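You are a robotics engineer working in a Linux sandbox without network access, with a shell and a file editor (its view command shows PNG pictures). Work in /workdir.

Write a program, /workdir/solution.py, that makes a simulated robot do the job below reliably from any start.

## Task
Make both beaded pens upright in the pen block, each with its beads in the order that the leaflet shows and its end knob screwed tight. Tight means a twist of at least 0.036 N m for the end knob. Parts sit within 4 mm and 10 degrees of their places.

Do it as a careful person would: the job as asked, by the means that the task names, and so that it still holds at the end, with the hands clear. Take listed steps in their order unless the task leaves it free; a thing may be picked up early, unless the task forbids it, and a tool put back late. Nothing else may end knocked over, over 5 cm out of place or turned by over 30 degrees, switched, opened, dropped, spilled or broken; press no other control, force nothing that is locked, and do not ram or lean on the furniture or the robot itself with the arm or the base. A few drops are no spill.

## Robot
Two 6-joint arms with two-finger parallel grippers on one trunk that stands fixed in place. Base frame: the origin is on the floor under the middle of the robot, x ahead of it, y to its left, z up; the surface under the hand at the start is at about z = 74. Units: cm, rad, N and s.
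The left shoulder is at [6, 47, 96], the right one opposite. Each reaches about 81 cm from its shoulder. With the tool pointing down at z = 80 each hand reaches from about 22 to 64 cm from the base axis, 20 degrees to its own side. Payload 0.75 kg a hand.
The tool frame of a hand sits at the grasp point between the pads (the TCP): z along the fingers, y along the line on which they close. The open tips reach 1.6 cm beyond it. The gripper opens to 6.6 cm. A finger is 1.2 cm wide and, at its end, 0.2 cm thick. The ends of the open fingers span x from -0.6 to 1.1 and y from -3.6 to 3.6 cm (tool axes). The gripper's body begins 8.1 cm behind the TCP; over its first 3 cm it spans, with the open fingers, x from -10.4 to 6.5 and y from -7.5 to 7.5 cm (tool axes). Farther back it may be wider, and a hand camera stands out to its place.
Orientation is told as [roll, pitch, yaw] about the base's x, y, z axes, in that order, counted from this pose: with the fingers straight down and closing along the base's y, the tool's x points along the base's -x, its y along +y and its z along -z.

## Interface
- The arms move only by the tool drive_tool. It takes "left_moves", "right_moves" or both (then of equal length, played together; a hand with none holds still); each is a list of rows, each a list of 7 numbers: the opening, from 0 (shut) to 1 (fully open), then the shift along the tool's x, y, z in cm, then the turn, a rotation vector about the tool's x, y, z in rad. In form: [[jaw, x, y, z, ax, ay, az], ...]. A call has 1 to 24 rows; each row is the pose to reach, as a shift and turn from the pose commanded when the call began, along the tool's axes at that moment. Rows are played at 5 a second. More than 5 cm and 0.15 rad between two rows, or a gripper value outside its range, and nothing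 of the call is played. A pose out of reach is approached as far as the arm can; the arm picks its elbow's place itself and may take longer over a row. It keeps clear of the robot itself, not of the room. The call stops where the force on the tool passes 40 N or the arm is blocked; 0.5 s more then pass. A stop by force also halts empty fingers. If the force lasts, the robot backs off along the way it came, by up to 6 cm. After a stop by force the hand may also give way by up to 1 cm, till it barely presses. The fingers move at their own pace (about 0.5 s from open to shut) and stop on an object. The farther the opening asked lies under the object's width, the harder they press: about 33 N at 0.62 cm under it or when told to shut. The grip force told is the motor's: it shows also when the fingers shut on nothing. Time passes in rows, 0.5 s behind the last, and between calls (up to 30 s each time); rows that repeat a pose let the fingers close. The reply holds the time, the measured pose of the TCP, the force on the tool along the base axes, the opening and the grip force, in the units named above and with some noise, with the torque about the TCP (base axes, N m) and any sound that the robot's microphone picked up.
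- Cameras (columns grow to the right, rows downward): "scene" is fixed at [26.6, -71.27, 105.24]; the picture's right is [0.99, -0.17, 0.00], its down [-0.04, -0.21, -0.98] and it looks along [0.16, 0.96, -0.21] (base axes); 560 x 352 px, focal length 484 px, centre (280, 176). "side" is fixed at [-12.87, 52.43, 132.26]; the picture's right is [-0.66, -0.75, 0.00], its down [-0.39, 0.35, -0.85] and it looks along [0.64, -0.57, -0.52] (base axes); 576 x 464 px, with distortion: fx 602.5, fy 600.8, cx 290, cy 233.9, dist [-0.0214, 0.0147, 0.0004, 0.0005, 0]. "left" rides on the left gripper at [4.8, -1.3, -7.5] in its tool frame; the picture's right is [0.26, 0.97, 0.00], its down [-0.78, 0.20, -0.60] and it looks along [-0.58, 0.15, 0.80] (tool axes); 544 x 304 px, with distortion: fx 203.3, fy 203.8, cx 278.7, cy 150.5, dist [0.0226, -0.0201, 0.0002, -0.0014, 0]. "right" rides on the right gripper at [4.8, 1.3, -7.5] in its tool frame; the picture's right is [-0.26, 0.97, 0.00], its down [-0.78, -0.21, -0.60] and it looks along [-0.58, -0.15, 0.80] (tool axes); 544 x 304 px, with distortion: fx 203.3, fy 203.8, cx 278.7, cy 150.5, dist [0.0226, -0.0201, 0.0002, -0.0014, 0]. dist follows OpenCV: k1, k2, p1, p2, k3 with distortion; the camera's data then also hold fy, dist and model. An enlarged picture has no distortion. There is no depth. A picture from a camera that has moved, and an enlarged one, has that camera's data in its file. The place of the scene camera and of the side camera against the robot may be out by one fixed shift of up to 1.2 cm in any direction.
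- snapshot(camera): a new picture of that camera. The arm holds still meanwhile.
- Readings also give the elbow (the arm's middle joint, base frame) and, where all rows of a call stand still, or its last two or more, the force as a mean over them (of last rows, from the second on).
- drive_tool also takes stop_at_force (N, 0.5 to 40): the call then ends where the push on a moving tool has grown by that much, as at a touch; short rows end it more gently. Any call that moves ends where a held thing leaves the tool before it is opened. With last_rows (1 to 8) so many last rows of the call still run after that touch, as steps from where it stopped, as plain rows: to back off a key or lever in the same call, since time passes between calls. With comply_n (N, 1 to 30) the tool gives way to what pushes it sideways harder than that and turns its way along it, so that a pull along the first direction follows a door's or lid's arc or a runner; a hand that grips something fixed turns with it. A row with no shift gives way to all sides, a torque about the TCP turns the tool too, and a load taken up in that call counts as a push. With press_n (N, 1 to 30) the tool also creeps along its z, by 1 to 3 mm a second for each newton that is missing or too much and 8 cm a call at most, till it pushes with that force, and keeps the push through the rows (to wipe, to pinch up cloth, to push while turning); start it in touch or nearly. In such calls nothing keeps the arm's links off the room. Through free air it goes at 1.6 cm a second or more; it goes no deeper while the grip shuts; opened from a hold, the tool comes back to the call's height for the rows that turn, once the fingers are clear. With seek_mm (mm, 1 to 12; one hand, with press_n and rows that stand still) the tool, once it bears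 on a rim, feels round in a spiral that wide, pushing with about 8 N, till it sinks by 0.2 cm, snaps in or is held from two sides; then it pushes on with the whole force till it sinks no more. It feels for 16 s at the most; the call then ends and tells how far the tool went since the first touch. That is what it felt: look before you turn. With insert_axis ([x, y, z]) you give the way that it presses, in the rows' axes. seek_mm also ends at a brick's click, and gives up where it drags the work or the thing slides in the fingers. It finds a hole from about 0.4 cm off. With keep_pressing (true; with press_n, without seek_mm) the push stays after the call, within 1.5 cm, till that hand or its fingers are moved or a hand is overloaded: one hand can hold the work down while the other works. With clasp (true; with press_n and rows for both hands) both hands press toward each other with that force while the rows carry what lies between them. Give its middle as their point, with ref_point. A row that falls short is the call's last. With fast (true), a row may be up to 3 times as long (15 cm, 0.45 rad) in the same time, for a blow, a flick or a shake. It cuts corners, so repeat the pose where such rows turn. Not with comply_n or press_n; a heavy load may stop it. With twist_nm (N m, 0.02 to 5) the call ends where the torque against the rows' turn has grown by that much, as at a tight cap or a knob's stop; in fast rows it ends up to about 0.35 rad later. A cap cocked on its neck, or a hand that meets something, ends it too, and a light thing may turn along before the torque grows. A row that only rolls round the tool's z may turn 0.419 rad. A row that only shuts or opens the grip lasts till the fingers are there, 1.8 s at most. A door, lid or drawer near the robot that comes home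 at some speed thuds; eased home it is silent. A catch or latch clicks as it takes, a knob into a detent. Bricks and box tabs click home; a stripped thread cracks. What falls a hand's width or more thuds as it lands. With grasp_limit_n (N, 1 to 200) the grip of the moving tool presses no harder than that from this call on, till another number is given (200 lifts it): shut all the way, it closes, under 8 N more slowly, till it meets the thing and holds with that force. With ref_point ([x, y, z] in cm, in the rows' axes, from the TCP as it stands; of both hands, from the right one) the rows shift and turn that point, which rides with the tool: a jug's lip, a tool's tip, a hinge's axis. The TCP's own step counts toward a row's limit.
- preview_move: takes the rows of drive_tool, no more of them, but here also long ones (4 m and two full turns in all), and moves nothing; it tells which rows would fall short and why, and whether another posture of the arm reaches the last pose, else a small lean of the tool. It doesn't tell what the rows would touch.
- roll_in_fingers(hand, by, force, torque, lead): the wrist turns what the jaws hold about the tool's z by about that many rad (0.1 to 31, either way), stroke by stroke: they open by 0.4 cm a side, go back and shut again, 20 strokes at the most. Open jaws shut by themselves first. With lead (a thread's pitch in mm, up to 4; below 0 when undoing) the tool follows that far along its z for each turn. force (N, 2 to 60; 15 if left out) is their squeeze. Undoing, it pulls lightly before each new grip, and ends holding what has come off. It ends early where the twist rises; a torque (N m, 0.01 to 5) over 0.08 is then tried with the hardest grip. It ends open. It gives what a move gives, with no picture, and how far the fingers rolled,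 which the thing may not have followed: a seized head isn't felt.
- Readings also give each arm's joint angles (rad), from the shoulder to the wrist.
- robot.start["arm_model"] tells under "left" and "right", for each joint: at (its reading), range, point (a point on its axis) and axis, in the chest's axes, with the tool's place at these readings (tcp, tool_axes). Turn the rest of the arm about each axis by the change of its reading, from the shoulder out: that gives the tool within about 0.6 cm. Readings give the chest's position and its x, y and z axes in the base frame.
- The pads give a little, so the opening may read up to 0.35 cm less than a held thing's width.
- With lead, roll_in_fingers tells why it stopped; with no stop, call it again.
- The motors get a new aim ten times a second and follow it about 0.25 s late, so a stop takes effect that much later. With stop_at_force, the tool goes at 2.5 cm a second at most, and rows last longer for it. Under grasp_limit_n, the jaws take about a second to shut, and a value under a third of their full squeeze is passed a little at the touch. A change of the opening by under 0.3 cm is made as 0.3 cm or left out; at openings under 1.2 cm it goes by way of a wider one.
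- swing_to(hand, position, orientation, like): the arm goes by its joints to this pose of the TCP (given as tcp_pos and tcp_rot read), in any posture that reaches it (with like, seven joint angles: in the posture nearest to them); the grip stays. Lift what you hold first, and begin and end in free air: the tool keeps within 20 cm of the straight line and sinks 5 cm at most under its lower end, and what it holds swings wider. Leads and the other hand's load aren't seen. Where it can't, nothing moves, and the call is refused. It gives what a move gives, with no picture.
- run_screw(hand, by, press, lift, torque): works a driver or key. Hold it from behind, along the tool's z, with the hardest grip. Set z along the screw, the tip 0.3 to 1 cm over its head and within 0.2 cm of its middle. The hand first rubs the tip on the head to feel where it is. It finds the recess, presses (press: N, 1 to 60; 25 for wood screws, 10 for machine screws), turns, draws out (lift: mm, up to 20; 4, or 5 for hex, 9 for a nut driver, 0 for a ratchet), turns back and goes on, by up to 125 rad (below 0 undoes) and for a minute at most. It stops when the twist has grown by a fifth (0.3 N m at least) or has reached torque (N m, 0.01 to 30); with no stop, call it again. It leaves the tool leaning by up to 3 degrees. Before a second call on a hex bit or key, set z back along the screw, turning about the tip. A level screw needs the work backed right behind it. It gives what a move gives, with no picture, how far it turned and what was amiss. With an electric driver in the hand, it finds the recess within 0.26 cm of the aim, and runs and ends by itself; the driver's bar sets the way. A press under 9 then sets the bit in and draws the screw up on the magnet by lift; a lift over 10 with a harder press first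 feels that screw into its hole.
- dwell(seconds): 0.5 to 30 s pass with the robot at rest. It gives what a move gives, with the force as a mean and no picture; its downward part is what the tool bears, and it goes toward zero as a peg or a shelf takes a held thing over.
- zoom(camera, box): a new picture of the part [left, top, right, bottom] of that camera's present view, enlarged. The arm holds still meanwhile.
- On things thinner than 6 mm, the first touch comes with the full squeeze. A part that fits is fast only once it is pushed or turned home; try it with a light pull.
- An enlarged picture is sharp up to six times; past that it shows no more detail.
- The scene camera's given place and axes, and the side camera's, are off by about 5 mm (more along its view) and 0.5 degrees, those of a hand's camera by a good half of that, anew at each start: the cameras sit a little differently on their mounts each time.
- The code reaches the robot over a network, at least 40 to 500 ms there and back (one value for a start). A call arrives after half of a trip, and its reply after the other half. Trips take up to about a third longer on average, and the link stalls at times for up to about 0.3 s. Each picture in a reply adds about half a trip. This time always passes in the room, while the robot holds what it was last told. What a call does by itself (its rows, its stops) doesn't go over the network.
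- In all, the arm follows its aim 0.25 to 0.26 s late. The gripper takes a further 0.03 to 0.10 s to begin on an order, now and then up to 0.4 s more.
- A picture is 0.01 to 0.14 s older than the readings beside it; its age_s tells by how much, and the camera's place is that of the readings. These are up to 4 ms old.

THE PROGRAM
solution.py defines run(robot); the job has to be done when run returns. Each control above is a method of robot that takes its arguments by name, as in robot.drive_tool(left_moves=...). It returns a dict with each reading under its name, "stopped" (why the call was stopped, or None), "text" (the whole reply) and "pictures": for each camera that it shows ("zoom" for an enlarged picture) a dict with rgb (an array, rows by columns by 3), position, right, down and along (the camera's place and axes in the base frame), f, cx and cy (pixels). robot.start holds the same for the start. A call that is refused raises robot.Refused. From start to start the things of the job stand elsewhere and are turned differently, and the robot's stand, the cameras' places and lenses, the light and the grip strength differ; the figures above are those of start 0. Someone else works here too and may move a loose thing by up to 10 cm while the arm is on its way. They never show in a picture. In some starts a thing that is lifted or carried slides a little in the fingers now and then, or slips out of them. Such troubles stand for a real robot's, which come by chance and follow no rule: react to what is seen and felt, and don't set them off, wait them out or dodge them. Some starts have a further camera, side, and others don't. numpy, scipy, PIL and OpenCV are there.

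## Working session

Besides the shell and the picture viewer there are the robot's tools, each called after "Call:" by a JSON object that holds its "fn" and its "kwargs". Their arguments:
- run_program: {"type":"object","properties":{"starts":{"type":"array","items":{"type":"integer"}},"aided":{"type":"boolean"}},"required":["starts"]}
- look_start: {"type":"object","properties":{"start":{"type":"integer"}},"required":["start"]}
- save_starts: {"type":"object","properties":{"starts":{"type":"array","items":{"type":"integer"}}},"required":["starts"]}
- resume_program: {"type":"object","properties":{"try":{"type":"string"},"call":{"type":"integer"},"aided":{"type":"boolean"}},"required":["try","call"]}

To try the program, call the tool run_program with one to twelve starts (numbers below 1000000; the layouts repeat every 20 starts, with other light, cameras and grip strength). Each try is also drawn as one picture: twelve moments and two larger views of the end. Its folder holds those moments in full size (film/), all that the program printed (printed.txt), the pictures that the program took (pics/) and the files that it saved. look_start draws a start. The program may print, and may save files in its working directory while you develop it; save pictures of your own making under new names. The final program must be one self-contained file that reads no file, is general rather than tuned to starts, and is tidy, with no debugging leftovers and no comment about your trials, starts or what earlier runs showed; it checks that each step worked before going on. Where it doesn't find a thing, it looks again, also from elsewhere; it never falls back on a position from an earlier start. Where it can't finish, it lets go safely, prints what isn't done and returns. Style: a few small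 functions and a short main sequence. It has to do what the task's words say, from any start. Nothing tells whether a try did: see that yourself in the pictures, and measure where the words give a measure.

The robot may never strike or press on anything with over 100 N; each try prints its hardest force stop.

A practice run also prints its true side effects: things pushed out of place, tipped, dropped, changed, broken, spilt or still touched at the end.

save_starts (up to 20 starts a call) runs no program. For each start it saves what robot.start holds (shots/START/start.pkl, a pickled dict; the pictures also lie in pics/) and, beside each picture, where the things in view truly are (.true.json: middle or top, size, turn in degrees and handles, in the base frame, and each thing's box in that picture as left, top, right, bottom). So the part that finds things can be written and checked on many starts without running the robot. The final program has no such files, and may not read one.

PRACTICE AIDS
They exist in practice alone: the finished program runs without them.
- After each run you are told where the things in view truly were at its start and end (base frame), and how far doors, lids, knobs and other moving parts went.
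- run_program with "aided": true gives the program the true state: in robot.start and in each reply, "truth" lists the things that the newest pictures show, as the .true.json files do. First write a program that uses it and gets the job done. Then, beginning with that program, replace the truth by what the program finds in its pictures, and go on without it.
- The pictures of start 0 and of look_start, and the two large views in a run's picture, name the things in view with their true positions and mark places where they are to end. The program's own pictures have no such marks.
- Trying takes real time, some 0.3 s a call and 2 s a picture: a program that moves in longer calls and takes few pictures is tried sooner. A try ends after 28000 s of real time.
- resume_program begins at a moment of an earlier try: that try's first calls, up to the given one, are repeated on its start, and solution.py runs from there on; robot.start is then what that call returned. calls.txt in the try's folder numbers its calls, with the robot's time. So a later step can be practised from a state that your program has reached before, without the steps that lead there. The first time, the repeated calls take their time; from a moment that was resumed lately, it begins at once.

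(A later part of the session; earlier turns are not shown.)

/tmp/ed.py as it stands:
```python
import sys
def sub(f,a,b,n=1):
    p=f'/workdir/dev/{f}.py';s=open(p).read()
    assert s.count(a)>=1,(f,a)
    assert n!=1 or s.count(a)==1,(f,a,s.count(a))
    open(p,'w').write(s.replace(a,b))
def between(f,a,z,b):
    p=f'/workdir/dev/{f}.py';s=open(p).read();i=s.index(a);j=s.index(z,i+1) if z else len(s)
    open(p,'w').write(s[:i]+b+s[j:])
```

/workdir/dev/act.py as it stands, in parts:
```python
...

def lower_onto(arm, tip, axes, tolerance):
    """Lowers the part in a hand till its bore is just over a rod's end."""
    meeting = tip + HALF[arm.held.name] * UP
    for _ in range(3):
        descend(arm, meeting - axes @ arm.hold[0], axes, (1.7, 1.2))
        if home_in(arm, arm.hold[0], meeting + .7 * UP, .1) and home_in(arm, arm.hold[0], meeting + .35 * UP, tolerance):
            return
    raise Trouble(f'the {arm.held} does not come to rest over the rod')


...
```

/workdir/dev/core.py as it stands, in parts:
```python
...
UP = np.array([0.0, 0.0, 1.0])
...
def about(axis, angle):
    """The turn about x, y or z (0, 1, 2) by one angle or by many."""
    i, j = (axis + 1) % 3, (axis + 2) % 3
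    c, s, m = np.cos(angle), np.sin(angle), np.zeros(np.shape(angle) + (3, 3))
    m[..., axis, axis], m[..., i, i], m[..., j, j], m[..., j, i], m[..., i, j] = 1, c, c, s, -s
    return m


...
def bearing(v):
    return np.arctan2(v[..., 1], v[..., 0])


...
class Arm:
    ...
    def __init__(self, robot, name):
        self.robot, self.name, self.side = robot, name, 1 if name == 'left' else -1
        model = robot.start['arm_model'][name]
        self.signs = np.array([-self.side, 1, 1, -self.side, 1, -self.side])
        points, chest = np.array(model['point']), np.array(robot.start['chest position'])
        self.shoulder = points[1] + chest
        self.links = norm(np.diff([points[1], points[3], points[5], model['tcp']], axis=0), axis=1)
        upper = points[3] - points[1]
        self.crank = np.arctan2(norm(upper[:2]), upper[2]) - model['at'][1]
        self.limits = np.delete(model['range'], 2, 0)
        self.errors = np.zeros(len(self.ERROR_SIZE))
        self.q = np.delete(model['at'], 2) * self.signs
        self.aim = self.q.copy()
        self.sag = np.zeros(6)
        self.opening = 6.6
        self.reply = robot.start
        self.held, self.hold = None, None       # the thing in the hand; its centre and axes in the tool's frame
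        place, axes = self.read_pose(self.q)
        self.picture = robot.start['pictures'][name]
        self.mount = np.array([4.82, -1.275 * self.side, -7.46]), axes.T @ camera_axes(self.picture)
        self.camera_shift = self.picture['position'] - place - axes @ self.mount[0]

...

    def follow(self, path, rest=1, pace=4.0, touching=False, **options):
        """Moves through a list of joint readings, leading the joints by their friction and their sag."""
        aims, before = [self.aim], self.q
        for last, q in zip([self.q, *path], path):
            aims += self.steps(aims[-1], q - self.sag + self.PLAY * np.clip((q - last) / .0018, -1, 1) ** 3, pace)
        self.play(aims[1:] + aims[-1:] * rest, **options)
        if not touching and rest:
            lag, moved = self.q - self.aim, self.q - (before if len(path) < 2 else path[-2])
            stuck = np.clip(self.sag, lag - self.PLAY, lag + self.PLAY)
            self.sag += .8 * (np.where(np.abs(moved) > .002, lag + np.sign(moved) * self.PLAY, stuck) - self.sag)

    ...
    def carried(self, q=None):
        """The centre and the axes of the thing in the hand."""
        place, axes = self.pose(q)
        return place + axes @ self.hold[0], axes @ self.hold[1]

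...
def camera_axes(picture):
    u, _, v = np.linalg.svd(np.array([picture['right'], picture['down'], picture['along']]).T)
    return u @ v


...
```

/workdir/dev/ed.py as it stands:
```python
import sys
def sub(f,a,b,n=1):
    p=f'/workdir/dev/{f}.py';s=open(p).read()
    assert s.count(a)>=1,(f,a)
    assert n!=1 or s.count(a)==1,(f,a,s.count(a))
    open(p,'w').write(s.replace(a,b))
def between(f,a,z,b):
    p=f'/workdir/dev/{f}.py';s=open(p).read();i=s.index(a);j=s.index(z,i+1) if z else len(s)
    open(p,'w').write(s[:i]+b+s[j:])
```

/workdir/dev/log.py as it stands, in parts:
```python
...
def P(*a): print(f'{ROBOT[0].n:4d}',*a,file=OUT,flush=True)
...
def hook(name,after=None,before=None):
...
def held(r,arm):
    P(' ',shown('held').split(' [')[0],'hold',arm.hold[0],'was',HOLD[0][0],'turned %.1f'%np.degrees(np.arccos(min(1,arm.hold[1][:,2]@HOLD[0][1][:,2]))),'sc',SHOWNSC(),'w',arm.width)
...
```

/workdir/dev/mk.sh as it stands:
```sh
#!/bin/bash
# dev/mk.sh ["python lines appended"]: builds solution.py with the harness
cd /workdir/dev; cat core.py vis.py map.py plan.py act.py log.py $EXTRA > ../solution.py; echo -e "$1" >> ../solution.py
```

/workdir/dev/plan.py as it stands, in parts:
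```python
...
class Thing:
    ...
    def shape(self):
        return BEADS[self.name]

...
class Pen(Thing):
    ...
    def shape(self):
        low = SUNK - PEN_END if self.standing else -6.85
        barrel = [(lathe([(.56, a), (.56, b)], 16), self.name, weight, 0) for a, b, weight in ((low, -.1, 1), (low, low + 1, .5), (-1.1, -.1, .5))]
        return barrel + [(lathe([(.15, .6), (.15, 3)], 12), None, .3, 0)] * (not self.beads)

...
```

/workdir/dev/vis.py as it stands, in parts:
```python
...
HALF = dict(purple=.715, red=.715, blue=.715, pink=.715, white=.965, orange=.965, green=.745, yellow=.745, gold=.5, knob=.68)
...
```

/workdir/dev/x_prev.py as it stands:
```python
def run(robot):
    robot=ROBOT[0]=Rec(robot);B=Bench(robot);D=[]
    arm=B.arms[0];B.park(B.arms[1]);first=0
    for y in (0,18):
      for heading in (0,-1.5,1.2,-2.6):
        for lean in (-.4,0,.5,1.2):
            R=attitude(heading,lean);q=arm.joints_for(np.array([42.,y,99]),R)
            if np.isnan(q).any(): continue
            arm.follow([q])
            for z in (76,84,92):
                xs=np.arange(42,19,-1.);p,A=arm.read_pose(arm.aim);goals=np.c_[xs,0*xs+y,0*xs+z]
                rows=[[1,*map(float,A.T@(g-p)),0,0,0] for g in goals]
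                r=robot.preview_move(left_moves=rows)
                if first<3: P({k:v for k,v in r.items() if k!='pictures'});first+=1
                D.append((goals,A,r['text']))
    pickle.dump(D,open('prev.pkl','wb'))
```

```bash
cd /workdir
cat > dev/x_trace.py <<'E'

# ---- extra tracing
def outside(label,point,other):
    for cam in ('scene','side'):
        pic=START.get('pictures',{}).get(cam)
        if pic is None: continue
        A=camera_axes(pic);l=(point-pic['position'])@A;p=np.array([pic['cx'],pic['cy']])+pic['f']*l[:2]/l[2];H,W=pic['rgb'].shape[:2];h=H/12;w=W/12
        if not(w<p[0]<W-w and h<p[1]<H-h): continue
        z=ROBOT[0].r.zoom(camera=cam,box=[int(p[0]-w),int(p[1]-h),int(p[0]+w),int(p[1]+h)])['pictures']['zoom'];ROBOT[0].n+=1
        A=camera_axes(z);l=(np.array([point,other])-z['position'])@A;p=np.array([z['cx'],z['cy']])+z['f']*l[:,:2]/l[:,2:];s=z['f']/l[0,2]
        M=np.array([[100/s,0,200-p[0,0]*100/s],[0,100/s,200-p[0,1]*100/s]]);im=cv2.warpAffine(z['rgb'],M,(400,400),flags=cv2.INTER_CUBIC);im=(255*(im/255.)**.7).astype(np.uint8)
        cv2.putText(im,f'{ROBOT[0].n} {label} {cam} est dx {(p[1,0]-p[0,0])*100/s:.0f}px look {np.degrees(bearing(A[:,2])):.0f}',(3,14),0,.5,(255,0,0),1,cv2.LINE_AA)
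        cv2.imwrite(f'out_{ROBOT[0].n}.jpg',im[...,::-1])
GOAL=[None]
hook('lower_onto',lambda r,a,tip,*x:OUTSIDE and outside('low',tip,a.carried()[0]),lambda a,tip,*x:GOAL.__setitem__(0,tip+HALF[a.held.name]*UP))
hook('nudge',lambda r,a,*x,**k:OUTSIDE and k.get('touching') and outside('push',GOAL[0]-HALF[a.held.name]*UP,a.carried()[0]))
hook('release',None,lambda a,o:GOAL.__setitem__(0,None))
Q0=[0]
hook('follow',lambda r,a,path,**k:a.held and GOAL[0] is not None and len(path)==1 and P('    at',(a.carried()[0]-GOAL[0])@about(2,a.q[0])*10,'want z %.1f'%((a.carried(path[-1])[0]-GOAL[0])[2]*10),'ask',((path[-1]-Q0[0])*1000)[:5].round(),'got',((a.q-Q0[0])*1000)[:5].round(),'sag',(a.sag*1000)[:5].round()),lambda a,*x,**k:Q0.__setitem__(0,a.q))
OUTSIDE=False
E
EXTRA=x_trace.py dev/mk.sh "OUTSIDE=True;UNTIL[0]=20;RESUME='/workdir/runs/033_start0/ck_20.pkl';START=pickle.load(open('/workdir/shots/0/start.pkl','rb'));recover=lambda b:1/0"
```

```text
(no output)
```

Call:
{"fn": "resume_program", "kwargs": {"try": "033_start0", "call": 238}}

```text
start 0: the program ran to its end; ended at 528 s after 73 calls; force stops 0; side effects: none; picture: runs/035_start0/film.png
truly, at the start (base frame, cm): pen block middle [53.7, 4.7, 75.9], turned 89.0 degrees; round bead middle [42.9, -4.3, 74.7], turned -89.0 degrees; spacer bead middle [38.3, -11.9, 75.8], turned -93.0 degrees; large bead middle [41.1, 8.9, 75.0], turned 41.0 degrees; faceted bead middle [52.2, -8.2, 74.9], turned 163.0 degrees; round bead middle [58.3, -4.9, 74.7], turned -77.0 degrees; pen blank middle [37.4, 23.5, 76.2], turned -84.0 degrees; faceted bead middle [57.0, -14.8, 74.7], turned 14.0 degrees; round bead middle [44.7, -18.4, 75.6], turned 156.0 degrees; large bead middle [35.8,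 11.9, 75.0], turned -59.0 degrees; spacer bead middle [48.3, -12.3, 75.8], turned -93.0 degrees; round bead middle [36.7, 5.2, 74.7], turned -139.0 degrees; pen blank middle [38.0, 18.0, 76.2], turned -84.0 degrees; end knob middle [54.0, 16.0, 74.7], turned 14.0 degrees; end knob middle [45.9, 9.1, 74.7], turned -143.0 degrees; spindle knob middle [40.9, 36.5, 75.1], turned -90.0 degrees
truly, at the end (base frame, cm): pen block middle [53.7, 4.7, 75.9], turned 89.0 degrees; round bead middle [53.8, 8.7, 83.9], turned -90.0 degrees; spacer bead middle [38.2, -11.9, 75.8], turned -93.0 degrees; large bead middle [53.8, 8.8, 86.5], turned -44.0 degrees; faceted bead middle [52.2, -8.2, 74.9], turned 163.0 degrees; round bead middle [58.3, -4.9, 74.7], turned -77.0 degrees; pen blank middle [53.8, 8.7, 82.7], turned 15.0 degrees; faceted bead middle [53.7, 0.7, 83.9], turned 72.0 degrees; round bead middle [53.6, 0.7, 85.4], turned 94.0 degrees; large bead middle [35.8, 11.9, 75.0], turned -59.0 degrees; spacer bead middle [53.8, 8.8, 85.0], turned -164.0 degrees; round bead middle [36.7, 5.2, 74.7], turned -139.0 degrees; pen blank middle [53.6, 0.7, 82.7], turned 53.0 degrees; end knob middle [54.0, 16.0, 74.7], turned 14.0 degrees; end knob middle [45.9, 9.1, 74.7], turned -143.0 degrees; leaflet middle [72.2, 4.0, 87.3], turned -90.0 degrees
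Not done: until
```

```bash
cd /workdir; cat runs/035_start0/log.txt | cut -c1-170|head -70; cat > dev/outs.py <<'E'
import cv2,glob,sys,numpy as np
T=[cv2.imread(f) for f in sorted(glob.glob(f'/workdir/runs/{sys.argv[1]}/out_*'))][:12]
while len(T)%4: T.append(T[0]*0)
cv2.imwrite('/workdir/v/a.jpg',np.vstack([np.hstack(T[i:i+4]) for i in range(0,len(T),4)]))
E
python dev/outs.py 035_start0
```

```text
 238 == 20 t=0 thread pink pen
 243   #0 white [41.35  8.87 75.08] moved [0. 0. 0.] tilt 0 sc [0.91 0.88] body [0.45 0.43]
 251   grip l [41.12  8.76 76.26] lean 0.45 w 1.93 F [-1.8  3.9  2.7]
 252   picked white bead [0.28 0.   1.17]
 257   #2 held hold [0.28 0.02 1.19] was [0.28 0.   1.17] turned 2.6 sc 0.55 w 1.93
 257   #3 hover_over_rod [54.06  8.7  90.93] moved [-0.47 -0.42 -0.  ] tilt 0 sc [0.9  0.67]
 258     at [-0.11 -0.06 17.25] want z 17.0 ask [ -4. -30.  76.  44. -78.] got [ -5. -28.  71.  45. -70.] sag [ -1.  20. -16.   6.  15.]
 259     at [ 0.29  0.1  12.08] want z 12.0 ask [  1.   1.  16.   0. -22.] got [  0.  -0.  21.   2. -28.] sag [ -1.  20. -13.  10.   9.]
 260     at [-0.23 -0.18  9.95] want z 7.0 ask [-0.  8.  0. -1.  0.] got [-0.  3.  1. -0.  1.] sag [ -1.  16. -13.  10.   9.]
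 261     at [-0.02 -1.15  8.41] want z 7.0 ask [ 0.  5. -0.  1. -2.] got [ 0.  2.  1. -7. -3.] sag [ -1.  13. -13.  -0.   8.]
 262     at [-0.36  1.67  4.2 ] want z 7.0 ask [ 0.  3. -0.  7. -1.] got [-0.  6.  3. 18. -3.] sag [-1. 16. -7.  9.  4.]
 263     at [-1.06 -0.06  4.03] want z 4.2 ask [ -0.  -0.  -0. -10.  -2.] got [  0.  -1.   0. -11.   3.] sag [-1. 16. -7.  8. 13.]
 264     at [ 1.52 -0.7   6.49] want z 4.0 ask [ 0.  1. -0.  1. -6.] got [-0. -0. -4. -3. -8.] sag [ -1.  16. -14.   2.  11.]
 265     at [1.51 0.12 6.47] want z 6.5 ask [ 0. -1.  0.  3.  8.] got [-0.  0. -0.  5.  0.] sag [ -1.  16. -14.   3.   5.]
 266     at [-1.73  0.92  4.97] want z 6.5 ask [-0. -1.  0. -1.  8.] got [ 0. -0.  1.  3. 17.] sag [ -1.  16. -14.  10.  11.]
 267     at [-1.33 -0.45 14.39] want z 17.0 ask [  0. -12. -16.  -8.  14.] got [  1. -11. -11. -14.  13.] sag [-1. 16. -9.  6. 11.]
 268     at [ 0.69  0.54 14.52] want z 12.0 ask [ -1.   3.   5.   8. -14.] got [  1.  -0.   4.   4. -16.] sag [ -1.  14. -10.   3.   9.]
 269     at [ 0.44 -0.1   9.64] want z 7.0 ask [-0. 12.  0. -3.  2.] got [ 1.  7.  2. -7. -2.] sag [ -1.  10. -10.  -0.   2.]
 270     at [-0.83  0.78  4.17] want z 7.0 ask [0. 4. 0. 0. 2.] got [ 0.  9. -1.  3.  6.] sag [ -1.  14. -10.   4.   6.]
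 271     at [ 0.46 -0.75  4.45] want z 4.2 ask [-0.  1. -0. -4. -4.] got [-0.  0.  0. -8. -7.] sag [ -1.  14. -10.   1.   4.]
 272     at [-2.95  1.67 12.58] want z 17.0 ask [ -3. -16. -11.  14.  20.] got [ -1. -15.  -2.  17.  24.] sag [ 0. 14. -3.  4.  7.]
 273     at [ 0.69 -1.07 14.37] want z 12.0 ask [ -2.   2.   2.  -1. -18.] got [ -4.   0.  -1.   0. -18.] sag [-1. 13. -5.  4.  7.]
 274     at [0.48 0.75 8.17] want z 7.0 ask [ 0. 12.  0.  6.  2.] got [ 0. 10.  1. 11. -2.] sag [-1. 11. -5.  8. -1.]
 275     at [-0.28 -0.47  4.61] want z 3.5 ask [-0.  7.  0. -4.  1.] got [ 0.  4.  2. -8. -0.] sag [-1.  9.  1.  5. -1.]
 276     at [-0.56  1.08 -0.65] want z 3.5 ask [ 0.  2. -0.  3. -2.] got [ 1.  9. -0.  7. -0.] sag [-1. 14.  1.  9.  1.]
 277     at [-0.   -0.46  1.09] want z -0.6 ask [-0.  0. -0. -6. -3.] got [-0.  0. -6. -9.  5.] sag [-1. 14. -8.  6. 12.]
 277   lowered [-0.31 -0.35  1.09] mm in 20
 280     at [ 2.15 -0.2  -0.12] want z -9.0 ask [ 0. 17.  0.  0. -4.] got [  2.   4.  -0.  -5. -12.] sag [-1. 14. -8.  6. 12.]
 280   pushed [ 1.48 -1.57 -0.12] mm
 284     at [-29.58 -16.46  49.72] want z 49.2 ask [-181.  139. -283.  475.  533.] got [-183.  149. -301.  480.  536.] sag [ -3.  21. -16.   4.  12.]
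 288   #5 held hold [0.31 0.01 1.2 ] was [0.28 0.02 1.19] turned 1.1 sc 0.54 w 1.93
 288   #6 hover_over_rod [54.09  8.68 90.94] moved [-0.    0.   -0.05] tilt 0 sc [0.81 0.66]
 289     at [-1.02 -0.08  4.43] want z 17.0 ask [  0.   6.  10. -16. -27.] got [ -0.  24.  14. -16. -29.] sag [-3.  1.  7.  6. -0.]
 290     at [-0.11 -0.45  4.48] want z 12.0 ask [  0. -15.   7.  -2. -11.] got [ 0.  1.  0. -4. -5.] sag [-3. 13.  1.  5.  5.]
 291     at [ 1.12  0.58 15.69] want z 17.0 ask [ -0. -19.  -4.   4.   7.] got [  1. -12. -12.   6.  11.] sag [-3. 19. -6.  7.  8.]
 292     at [ 1.97  1.1  14.5 ] want z 12.0 ask [ -1.  -3.  19.  -5. -17.] got [ -0.  -3.  13.  -0. -19.] sag [ -3.  19. -11.  10.   6.]
 293     at [-0.35 -1.29 10.95] want z 7.0 ask [-0. 11.  0. -4.  9.] got [  0.   3.   5. -14.   6.] sag [-3. 12. -3.  3.  4.]
 294     at [-0.62  0.17  5.27] want z 7.0 ask [ 0.  6.  0.  7. -3.] got [ 1.  9. -1.  7.  0.] sag [-3. 14. -3.  2.  7.]
 295     at [-0.66  0.32  3.69] want z 3.5 ask [-0.  4. -0. -2. -4.] got [ 0.  3.  0.  0. -0.] sag [-3. 14. -3.  4.  9.]
 296     at [0.73 0.79 4.3 ] want z 3.5 ask [-0.  1. -0. -3. -3.] got [ 0.  0. -1.  1. -6.] sag [-3. 14. -3.  7.  7.]
 297     at [-0.06 -0.31  5.41] want z 3.5 ask [-0.  1.  0. -4.  4.] got [-0. -1. -4. -3.  9.] sag [ -3.  14. -10.   7.  11.]
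 298     at [1.02 1.58 4.12] want z 3.5 ask [ 0.  3.  0.  2. -1.] got [ 3.  3. -0. -2. -5.] sag [  2.  14. -10.   0.   6.]
 299     at [-0.08  0.2   3.57] want z 3.5 ask [-0.  1.  0. -8.  6.] got [ 1.  0.  1. -9.  5.] sag [  2.  14. -10.  -1.   6.]
 299   lowered [0.05 0.2  3.57] mm in 11
 302     at [ -0.54   0.47 -11.26] want z -9.0 ask [-0. 21.  0. -1. -4.] got [-2. 22.  4.  7. -9.] sag [  2.  14. -10.  -1.   6.]
 302   pushed [ -0.17   0.7  -11.26] mm
 306   #8 check_through [54.13  8.72 90.92] moved [-0.   -0.   -0.02] tilt 5 sc [0.6]
 307   release white bead [54.04  8.74 87.61] l [53.85  9.01 88.8 ] lean 0.51 w 1.93 F [ 2.  -1.4  3.5]
 311   #9 seat [54.05  8.83 86.61] moved [ 0.01  0.08 -0.08] tilt 1 sc [0.36] filled 0.70
 311 END t=528
```

View /workdir/v/a.jpg

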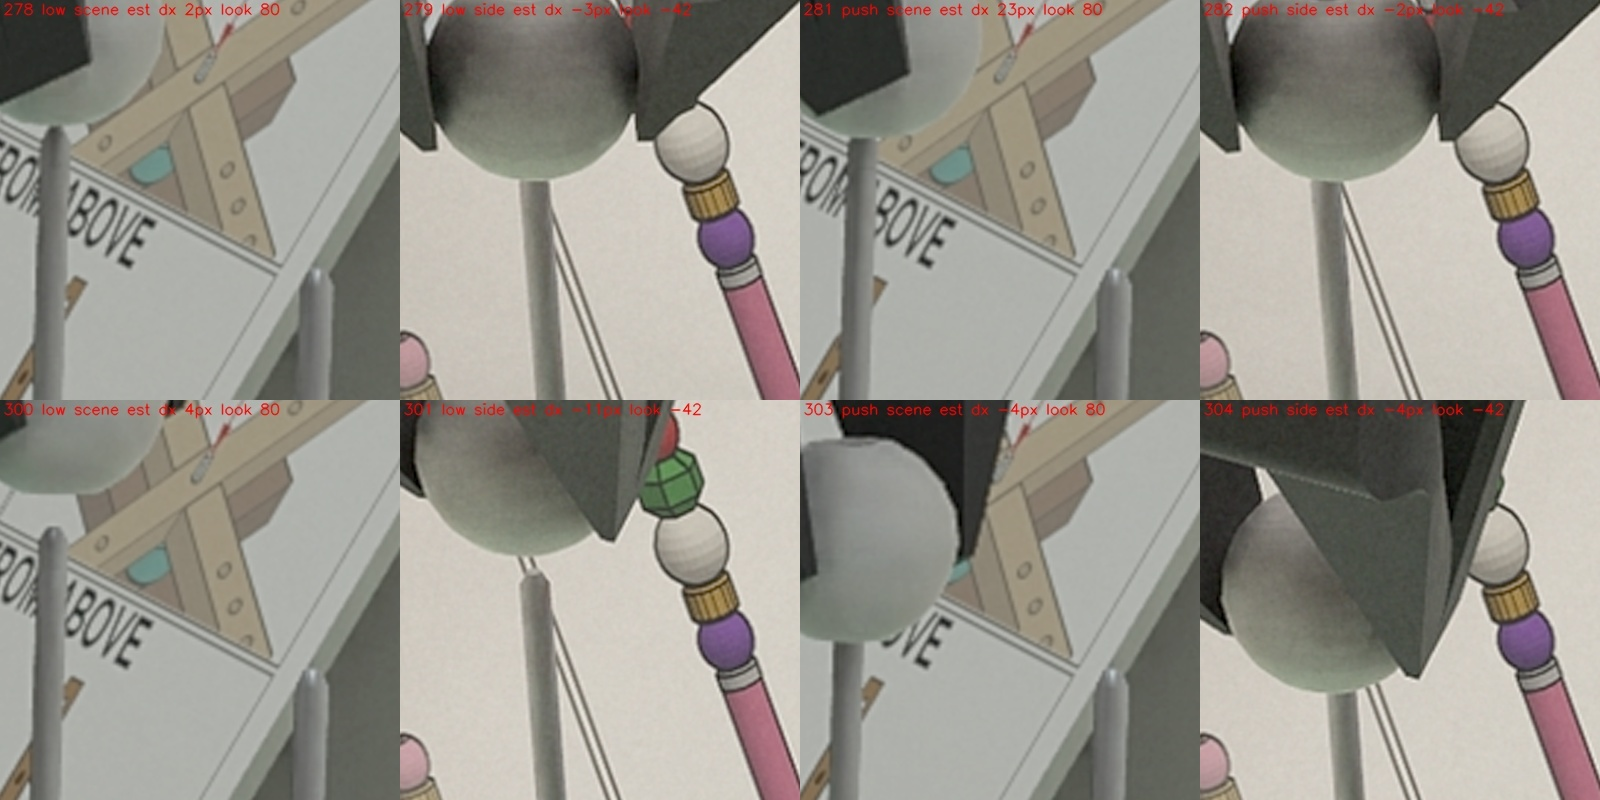

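```bash
cd /workdir; git status --short | head; wc -l dev/*.py; cat dev/mk.sh; cat dev/core.py
```

```text
   609 dev/act.py
    33 dev/an1.py
    30 dev/an2.py
     9 dev/an3.py
    11 dev/b.py
   418 dev/core.py
   363 dev/core_old.py
    36 dev/dry.py
    20 dev/e1.py
    20 dev/e10.py
    19 dev/e11.py
    21 dev/e12.py
    23 dev/e13.py
     7 dev/e14.py
    16 dev/e2.py
    20 dev/e3.py
    30 dev/e4.py
    35 dev/e5.py
    31 dev/e6.py
    29 dev/e7.py
    13 dev/e8.py
    45 dev/e9.py
     9 dev/ed.py
    51 dev/fit.py
    45 dev/har.py
    21 dev/k.py
    25 dev/lib0.py
   115 dev/log.py
   128 dev/map.py
    27 dev/off.py
     4 dev/outs.py
   297 dev/plan.py
   132 dev/sfm.py
    13 dev/shape.py
    12 dev/sheet.py
    19 dev/t2.py
    19 dev/t_cal.py
   139 dev/vis.py
    60 dev/x1.py
    21 dev/x_fric.py
    17 dev/x_prev.py
    20 dev/x_trace.py
  3012 total
#!/bin/bash
# dev/mk.sh ["python lines appended"]: builds solution.py with the harness
cd /workdir/dev; cat core.py vis.py map.py plan.py act.py log.py $EXTRA > ../solution.py; echo -e "$1" >> ../solution.py
"""Builds two beaded pens upright in the pen block."""
import itertools

import cv2
import numpy as np
from numpy.linalg import norm
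from scipy.spatial.transform import Rotation

UP = np.array([0.0, 0.0, 1.0])


class Trouble(Exception):
    """A step did not work."""


class Stopped(Trouble):
    """The robot ended a move early."""


# ---------------------------------------------------------------- geometry

def unit(v):
    return v / norm(v, axis=-1, keepdims=True)


def turn(vector):
    return Rotation.from_rotvec(vector).as_matrix()


def turn_of(matrix):
    return Rotation.from_matrix(matrix).as_rotvec()


def about(axis, angle):
    """The turn about x, y or z (0, 1, 2) by one angle or by many."""
    i, j = (axis + 1) % 3, (axis + 2) % 3
    c, s, m = np.cos(angle), np.sin(angle), np.zeros(np.shape(angle) + (3, 3))
    m[..., axis, axis], m[..., i, i], m[..., j, j], m[..., j, i], m[..., i, j] = 1, c, c, s, -s
    return m


def righting(direction):
    """The least turn that makes a direction point up."""
    axis = np.cross(direction, UP) + [1e-9, 0, 0]
    return turn(unit(axis) * np.arccos(np.clip(direction[..., 2:], -1, 1)))


def bearing(v):
    return np.arctan2(v[..., 1], v[..., 0])


def wrap(a):
    return (a + np.pi) % (2 * np.pi) - np.pi


def lattice(*axes):
    """All combinations of some values, one to a row."""
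    return np.stack(np.meshgrid(*axes, indexing='ij'), -1).reshape(-1, len(axes))


def attitude(heading, lean):
    """Tool axes with the fingers leaning from straight down toward a heading."""
    return about(2, heading) @ about(1, np.pi - lean)


def crossing(origins, rays):
    """The point nearest to some rays."""
    across = np.eye(3) - rays[:, :, None] * rays[:, None, :]
    return np.linalg.solve(across.sum(0) + 1e-9 * np.eye(3), np.einsum('nij,nj->i', across, origins))


# ---------------------------------------------------------------- one arm

class Arm:
    """An arm that is steered by the true pose of its tool.

    Its errors are 6 joint offsets, the base's tilt (2) and shift (3), the camera's turn (3) and
    shift (3) on its mount, and the sag of three joints under gravity.
    """
    ERROR_SIZE = np.array([.015, .01, .01, .05, .05, .05] + [.005] * 2 + [.3] * 3
                          + [.004] * 3 + [.3] * 3 + [.002] * 3)
    PLAY = np.array([.0025, .014, .005, .003, .003, .002])     # half of each joint's dead band, rad
    FINE = np.array([.04, 1, .08, 1, 1, 0])                    # how fit each joint is for small moves

    def __init__(self, robot, name):
        self.robot, self.name, self.side = robot, name, 1 if name == 'left' else -1
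        model = robot.start['arm_model'][name]
        self.signs = np.array([-self.side, 1, 1, -self.side, 1, -self.side])
        points, chest = np.array(model['point']), np.array(robot.start['chest position'])
        self.shoulder = points[1] + chest
        self.links = norm(np.diff([points[1], points[3], points[5], model['tcp']], axis=0), axis=1)
        upper = points[3] - points[1]
        self.crank = np.arctan2(norm(upper[:2]), upper[2]) - model['at'][1]
        self.limits = np.delete(model['range'], 2, 0)
        self.errors = np.zeros(len(self.ERROR_SIZE))
        self.q = np.delete(model['at'], 2) * self.signs
        self.aim = self.q.copy()
        self.sag = np.zeros(6)
        self.opening = 6.6
        self.reply = robot.start
        self.held, self.hold = None, None       # the thing in the hand; its centre and axes in the tool's frame
        place, axes = self.read_pose(self.q)
        self.picture = robot.start['pictures'][name]
        self.mount = np.array([4.82, -1.275 * self.side, -7.46]), axes.T @ camera_axes(self.picture)
        self.camera_shift = self.picture['position'] - place - axes @ self.mount[0]

    def elbow(self, q):
        return self.shoulder + self.links[0] * (about(2, q[..., 0]) @ about(1, q[..., 1] + self.crank))[..., 2]

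    def read_pose(self, q):
        """The tool's place and axes as the robot reads them at joint angles q."""
        fore = about(2, q[..., 0]) @ about(1, q[..., 1] + q[..., 2])
        axes = fore @ about(2, q[..., 3]) @ about(1, q[..., 4]) @ about(2, q[..., 5])
        return self.elbow(q) + self.links[1] * fore[..., 2] + self.links[2] * axes[..., 2], axes

    def read_joints(self, place, axes):
        """The inverse of read_pose, with a straight elbow where the arm is too short."""
        upper, fore, hand = self.links
        wrist = place - hand * axes[..., 2] - self.shoulder
        far = np.clip(norm(wrist, axis=-1), 15, upper + fore - 1e-6)
        bend = np.arccos((far ** 2 - upper ** 2 - fore ** 2) / (2 * upper * fore))
        pitch = np.arccos(unit(wrist)[..., 2]) - np.arcsin(fore * np.sin(bend) / far)
        rest = about(1, -pitch - bend) @ about(2, -bearing(wrist)) @ axes
        return np.stack([bearing(wrist), pitch - self.crank, bend + self.crank, bearing(rest[..., 2]),
                         np.arccos(np.clip(rest[..., 2, 2], -1, 1)), np.arctan2(rest[..., 2, 1], -rest[..., 2, 0])], -1)

    def offsets(self, q, errors):
        fore, roll, bend = q[..., 1] + q[..., 2], q[..., 3], q[..., 4]
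        tool = np.sin(fore) * np.cos(bend) + np.cos(fore) * np.sin(bend) * np.cos(roll)
        wrist = np.cos(fore) * np.sin(bend) + np.sin(fore) * np.cos(bend) * np.cos(roll)
        loads = np.stack([np.sin(q[..., 1] + self.crank) + .6 * np.sin(fore) + .15 * tool, np.sin(fore) + .25 * tool, wrist], -1)
        return errors[:6] + (loads * errors[17:]) @ np.eye(6)[[1, 2, 4]]

    def pose(self, q=None, errors=None):
        """The tool's true place and axes."""
        q, errors = self.q if q is None else q, self.errors if errors is None else errors
        place, axes = self.read_pose(q + self.offsets(q, errors))
        tilt = about(0, errors[6]) @ about(1, errors[7])
        return self.shoulder + errors[8:11] + (place - self.shoulder) @ tilt.T, tilt @ axes

    def camera_pose(self, q, errors=None):
        errors = self.errors if errors is None else errors
        place, axes = self.pose(q, errors)
        return place + axes @ (self.mount[0] + errors[14:17]), axes @ turn(errors[11:14]) @ self.mount[1]

    def joints_for(self, place, axes):
        """The joint readings at which the tool truly has a pose, or many; NaN where there are none."""
        tilt = about(0, self.errors[6]) @ about(1, self.errors[7])
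        true = self.read_joints(self.shoulder + (place - self.shoulder - self.errors[8:11]) @ tilt, tilt.T @ axes)
        q = wrap(true - self.offsets(true, self.errors))
        good = (self.leeway(q) > .03) & (np.minimum(q, true)[..., 2] > self.crank + .15) & (np.minimum(q, true)[..., 4] > .12)
        return np.where(good[..., None], q, np.nan)

    def reach(self, place, axes):
        q = self.joints_for(place, axes)
        if np.isnan(q).any():
            raise Trouble(f'the {self.name} arm cannot reach {place.round(1)}')
        return q

    def leeway(self, q):
        return np.minimum(q - self.limits[:, 0], self.limits[:, 1] - q).min(-1)

    def strain(self, q):
        """How awkward postures are: near a joint's end, or with the elbow or the wrist nearly straight."""
        return .02 / self.leeway(q) ** 2 + .1 / (q[..., 2] - self.crank) ** 2 + .1 / q[..., 4] ** 2

    def note(self, reply):
        """Takes the joint angles from a reply, refined by the finer reading of the tool's place."""
        self.reply = reply
        q = np.delete(reply[self.name + '_joint angles'], 2) * self.signs
        place = self.read_pose(q)[0]
        slope = (self.read_pose(q + 1e-4 * np.eye(6))[0] - place).T / 1e-4
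        miss = reply[self.name + '_tcp_pos'] - place
        self.q = q + slope.T @ np.linalg.solve(slope @ slope.T + 100 * np.eye(3), miss)

    @property
    def width(self):
        return self.reply[self.name + '_width']

    def play(self, aims, **options):
        """Sends joint aims as rows, in as many calls as it takes."""
        aims = list(aims)
        while aims:
            place, axes = self.read_pose(self.aim)
            rows = []
            while aims and len(rows) < 24 and not (rows and norm(rows[-1][4:]) > 2.7):
                self.aim = aims.pop(0)
                goal, goal_axes = self.read_pose(self.aim)
                rows.append([round(float(v), 5) for v in (self.opening / 6.6, *axes.T @ (goal - place), *turn_of(axes.T @ goal_axes))])
            self.note(self.robot.drive_tool(**{self.name + '_moves': rows}, **options))
            if self.reply['stopped']:
                self.aim = self.q - self.sag
                raise Stopped(f'the {self.name} arm stopped: {self.reply["stopped"]}')

    def steps(self, start, end, pace):
        """Joint aims from start to end, at most pace cm apart at the tool."""
        places, axes = self.read_pose(np.linspace(start, end, 9))
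        shift = norm(np.diff(places, axis=0), axis=1).max()
        angle = norm(turn_of(axes[:-1].transpose(0, 2, 1) @ axes[1:]), axis=1).max()
        count = max(8 * shift / pace, 8 * angle / .13, np.abs(end - start).max() / .2, 1)
        return list(np.linspace(start, end, int(np.ceil(count)) + 1)[1:])

    def follow(self, path, rest=1, pace=4.0, touching=False, **options):
        """Moves through a list of joint readings, leading the joints by their friction and their sag."""
        aims, before = [self.aim], self.q
        for last, q in zip([self.q, *path], path):
            aims += self.steps(aims[-1], q - self.sag + self.PLAY * np.clip((q - last) / .0018, -1, 1) ** 3, pace)
        self.play(aims[1:] + aims[-1:] * rest, **options)
        if not touching and rest:
            lag, moved = self.q - self.aim, self.q - (before if len(path) < 2 else path[-2])
            stuck = np.clip(self.sag, lag - self.PLAY, lag + self.PLAY)
            self.sag += .8 * (np.where(np.abs(moved) > .002, lag + np.sign(moved) * self.PLAY, stuck) - self.sag)

    def line(self, start, end, spacing=1.0):
        """The joint readings along a straight line between two poses."""
        swing = turn_of(start[1].T @ end[1])
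        count = int(max(norm(end[0] - start[0]) / spacing, norm(swing) / .08)) + 1
        t = np.arange(1, count + 1)[:, None] / count
        return self.joints_for(start[0] + t * (end[0] - start[0]), start[1] @ turn(t * swing))

    def glide(self, place, axes=None, pace=1.0, **options):
        """Moves the tool along a straight line, by pace cm a row."""
        start = self.pose()
        path = self.line(start, (place, start[1] if axes is None else axes), pace)
        if not np.abs(np.diff([self.q, *path], axis=0)).max() < .7:
            raise Trouble(f'the {self.name} arm cannot reach {place.round(1)}')
        self.follow(path, **options)

    def nudge(self, point, shift, **options):
        """Shifts a point of the tool a little, mostly by the shoulder and the wrist, while friction holds the other joints."""
        places, axes = self.pose(self.q + 1e-4 * np.eye(7, 6, -1))
        moved = places + axes @ point
        slope = (moved[1:] - moved[0]).T / 1e-4 * self.FINE
        self.follow([self.q + self.FINE * (np.linalg.pinv(slope) @ shift)], pace=.6, **options)

    def grip(self, opening, force=200):
        self.opening = opening
        self.play([self.aim], grasp_limit_n=force)

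    def roll(self, angle, pace=.4, **options):
        """Turns the last joint alone to some reading; tells whether a rising twist ended that early."""
        angles = np.linspace(self.aim[5], angle, int(abs(angle - self.aim[5]) / pace) + 2)
        rest = self.aim[:5]
        try:
            self.play([np.append(rest, a) for a in angles[1:]], **options)
        except Stopped:
            if 'twist' not in self.reply['stopped'] and 'torque' not in self.reply['stopped']:
                raise
            self.aim[:5] = rest
            return True
        return False

    def take(self, thing):
        place, axes = self.pose()
        self.held, self.hold = thing, (axes.T @ (thing.centre - place), axes.T @ thing.axes)

    def carried(self, q=None):
        """The centre and the axes of the thing in the hand."""
        place, axes = self.pose(q)
        return place + axes @ self.hold[0], axes @ self.hold[1]

    def release(self, opening):
        self.held.centre, self.held.axes = self.carried()
        self.held = None
        self.grip(opening)

    def look(self, point=None, radius=None):
        """A picture from the hand's camera: all of it, or enlarged on a ball around a point."""
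        if point is None:
            picture = self.robot.snapshot(camera=self.name)['pictures'][self.name]
        else:
            whole = View(self, self.picture, self.q)
            height, width = whole.rgb.shape[:2]
            ball = whole.project(point + radius * np.vstack([whole.axes.T[:2], -whole.axes.T[:2]]))
            half = max(np.ptp(ball[:, 1]), np.ptp(ball[:, 0]) * height / width, height / 6) / 2
            half = np.array([width / height, 1]) * min(half, height / 2.2)
            middle = np.clip(ball.mean(0), half, [width, height] - half)
            box = [int(round(v)) for v in (*middle - half, *middle + half)]
            picture = self.robot.zoom(camera=self.name, box=box)['pictures']['zoom']
        axes = camera_axes(picture) @ self.mount[1].T
        q = self.read_joints(picture['position'] - self.camera_shift - axes @ self.mount[0], axes)
        return View(self, picture, q if np.abs(q - self.q).max() < .05 else self.q)


# ---------------------------------------------------------------- pictures

def camera_axes(picture):
    u, _, v = np.linalg.svd(np.array([picture['right'], picture['down'], picture['along']]).T)
    return u @ v


class View:
    """A picture from a hand's camera, with the camera's true place and axes."""

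    def __init__(self, arm, picture, q):
        self.arm, self.q, self.rgb, self.width = arm, q, picture['rgb'], arm.width
        self.f = picture['f']
        self.matrix = np.array([[self.f, 0, picture['cx'] - .5], [0, picture.get('fy', self.f), picture['cy'] - .5], [0, 0, 1]])
        self.dist = np.array(picture.get('dist', np.zeros(5)), float)
        self.cache = {}
        self.update()

    def update(self):
        self.place, self.axes = self.arm.camera_pose(self.q)

    def project(self, points):
        local = (np.reshape(points, (-1, 3)) - self.place) @ self.axes
        flat = local[:, :2] / np.maximum(local[:, 2:], 1e-3)
        r2 = np.minimum((flat ** 2).sum(1, keepdims=True), 3.0)
        k1, k2, p1, p2 = self.dist[:4]
        bent = flat * (1 + k1 * r2 + k2 * r2 ** 2 + 2 * np.clip(flat, -2, 2) @ [[p2], [p1]]) + r2 * [p2, p1]
        return bent * np.diag(self.matrix)[:2] + self.matrix[:2, 2]

    def flat(self, pixels):
        return cv2.undistortPoints(np.reshape(pixels, (-1, 1, 2)).astype(float), self.matrix, self.dist)[:, 0]

    def rays(self, pixels):
        flat = self.flat(pixels)
        return unit(np.c_[flat, np.ones(len(flat))] @ self.axes.T)

    def at_height(self, pixels, z):
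        rays = self.rays(pixels)
        return self.place + rays * ((z - self.place[2]) / rays[:, 2:])

    def layers(self, colour, step):
        """Log brightness of red, green and blue, and likeness to a colour, blurred to suit a step."""
        key = colour, round(2 * np.log2(step))
        if key not in self.cache:
            like = likeness(self.rgb, colour) if colour in COLOURS else np.zeros(self.rgb.shape[:2], np.float32)
            stack = np.dstack([np.log(self.rgb.astype(np.float32) + 10), like])
            self.cache[key] = cv2.GaussianBlur(stack, (0, 0), .55 * 2 ** (key[1] / 2))
        return self.cache[key]


# ---------------------------------------------------------------- calibration

def landmarks(view):
    """SIFT points of a picture, away from the black fingers."""
    bright = cv2.morphologyEx((view.rgb.max(2) > 75).astype(np.uint8), cv2.MORPH_CLOSE, np.ones((9, 9)))
    sift = cv2.SIFT_create(1200, contrastThreshold=.02, enable_precise_upscale=True)
    points, marks = sift.detectAndCompute(cv2.cvtColor(view.rgb, cv2.COLOR_RGB2GRAY), cv2.erode(bright, np.ones((7, 7))))
    return view.flat([p.pt for p in points]), np.sqrt(marks / marks.sum(1, keepdims=True))


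def matches(a, b):
    likeness = a @ b.T
    best = likeness.argmax(1)
    gaps = np.sqrt(2.00001 - 2 * np.partition(likeness, -2, axis=1)[:, -2:])
    good = np.flatnonzero((likeness.argmax(0)[best] == np.arange(len(a))) & (gaps[:, 1] < .75 * gaps[:, 0]))
    return good, best[good]


def tracks(views, flats, pairs, slack):
    """Chains the matches that agree with the cameras' poses; gives 3D points and their sightings."""
    rays = [unit(np.c_[f, np.ones(len(f))] @ v.axes.T) for v, f in zip(views, flats)]
    groups = {}
    for (i, j), (a, b) in pairs.items():
        good = np.abs(np.cross(rays[i][a], rays[j][b]) @ unit(views[i].place - views[j].place)) < slack
        for m, n in zip(a[good], b[good]):
            one, two = groups.get((i, m), {i: m}), groups.get((j, n), {j: n})
            if one is not two and not one.keys() & two.keys():
                one.update(two)
                groups.update({key: one for key in one.items()})
    points, sightings = [], []
    for group in {id(g): g for g in groups.values() if len(g) > 2}.values():
        origins, seen = np.array([views[i].place for i in group]), np.array([rays[i][m] for i, m in group.items()])
        point = crossing(origins, seen)
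        if np.median(norm(unit(point - origins) - seen, axis=1)) < slack and 8 < norm(point - origins, axis=1).min() < 120:
            sightings += [(i, len(points), *flats[i][m]) for i, m in group.items()]
            points.append(point)
    return np.array(points), np.array(sightings)


def adjust(arms, views, points, sightings, scales):
    """Bundle adjustment of the arms' errors and the points; gives the misses in pixels."""
    which, point = sightings[:, :2].T.astype(int)
    size, f = len(Arm.ERROR_SIZE), views[0].f
    prior = np.tile(Arm.ERROR_SIZE, len(arms)) ** -2.0
    for scale in scales:
        slopes = np.zeros((len(views), 6, size * len(arms)))
        for view, slope in zip(views, slopes):
            for k in range(size):
                place, axes = view.arm.camera_pose(view.q, view.arm.errors + 1e-5 * np.eye(size)[k])
                spin = axes @ view.axes.T
                slope[:, arms.index(view.arm) * size + k] = np.r_[spin[2, 1], spin[0, 2], spin[1, 0], place - view.place] / 1e-5
        axes, offset = np.array([v.axes for v in views])[which], points[point] - np.array([v.place for v in views])[which]
        local = np.einsum('nji,nj->ni', axes, offset)
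        depth = np.maximum(local[:, 2:], 1)
        miss = (local[:, :2] / depth - sightings[:, 2:]) * f
        weight = 2 / np.sqrt(1 + (miss ** 2).sum(1, keepdims=True) / scale ** 2)
        by_point = (axes[:, :, :2] - axes[:, :, 2:] * (local[:, :2] / depth)[:, None]).transpose(0, 2, 1) * (f * weight / depth)[..., None]
        by_error = np.concatenate([np.cross(by_point, offset[:, None]), -by_point], 2) @ slopes[which]
        own, mixed, pull = np.zeros((len(points), 3, 3)) + 1e-3 * np.eye(3), np.zeros((len(points), 3, len(prior))), np.zeros((len(points), 3))
        np.add.at(own, point, by_point.transpose(0, 2, 1) @ by_point)
        np.add.at(mixed, point, by_point.transpose(0, 2, 1) @ by_error)
        np.add.at(pull, point, np.einsum('nij,ni->nj', by_point, miss * weight))
        own = np.linalg.inv(own)
        flat, shared = by_error.reshape(-1, len(prior)), (own @ mixed).reshape(-1, len(prior))
        step = -np.linalg.solve(flat.T @ flat + np.diag(prior) - mixed.reshape(-1, len(prior)).T @ shared,
                                flat.T @ (miss * weight).ravel() + prior * np.concatenate([a.errors for a in arms]) - shared.T @ pull.ravel())
        points -= np.einsum('nij,nj->ni', own, pull + mixed @ step)
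        for arm, change in zip(arms, step.reshape(len(arms), -1)):
            arm.errors = arm.errors + change
        for view in views:
            view.update()
    return norm(miss, axis=1)


def calibrate(arms, views):
    """Finds the arms' errors from pictures of the same things taken in many postures."""
    flats, marks = zip(*map(landmarks, views))
    pairs = {(i, j): matches(marks[i], marks[j]) for i, j in itertools.combinations(range(len(views)), 2)}
    for slack, scales in ((.1, np.geomspace(10, 1, 8)), (.012, np.geomspace(2, .5, 5)), (.005, [.5] * 4)):
        points, sightings = tracks(views, flats, pairs, slack)
        misses = adjust(arms, views, points, sightings, scales)
    if len(points) < 100 or np.median(misses) > 1:
        raise Trouble('the pictures do not agree on where the hands are')
    return pointsbash: git: command not found
```

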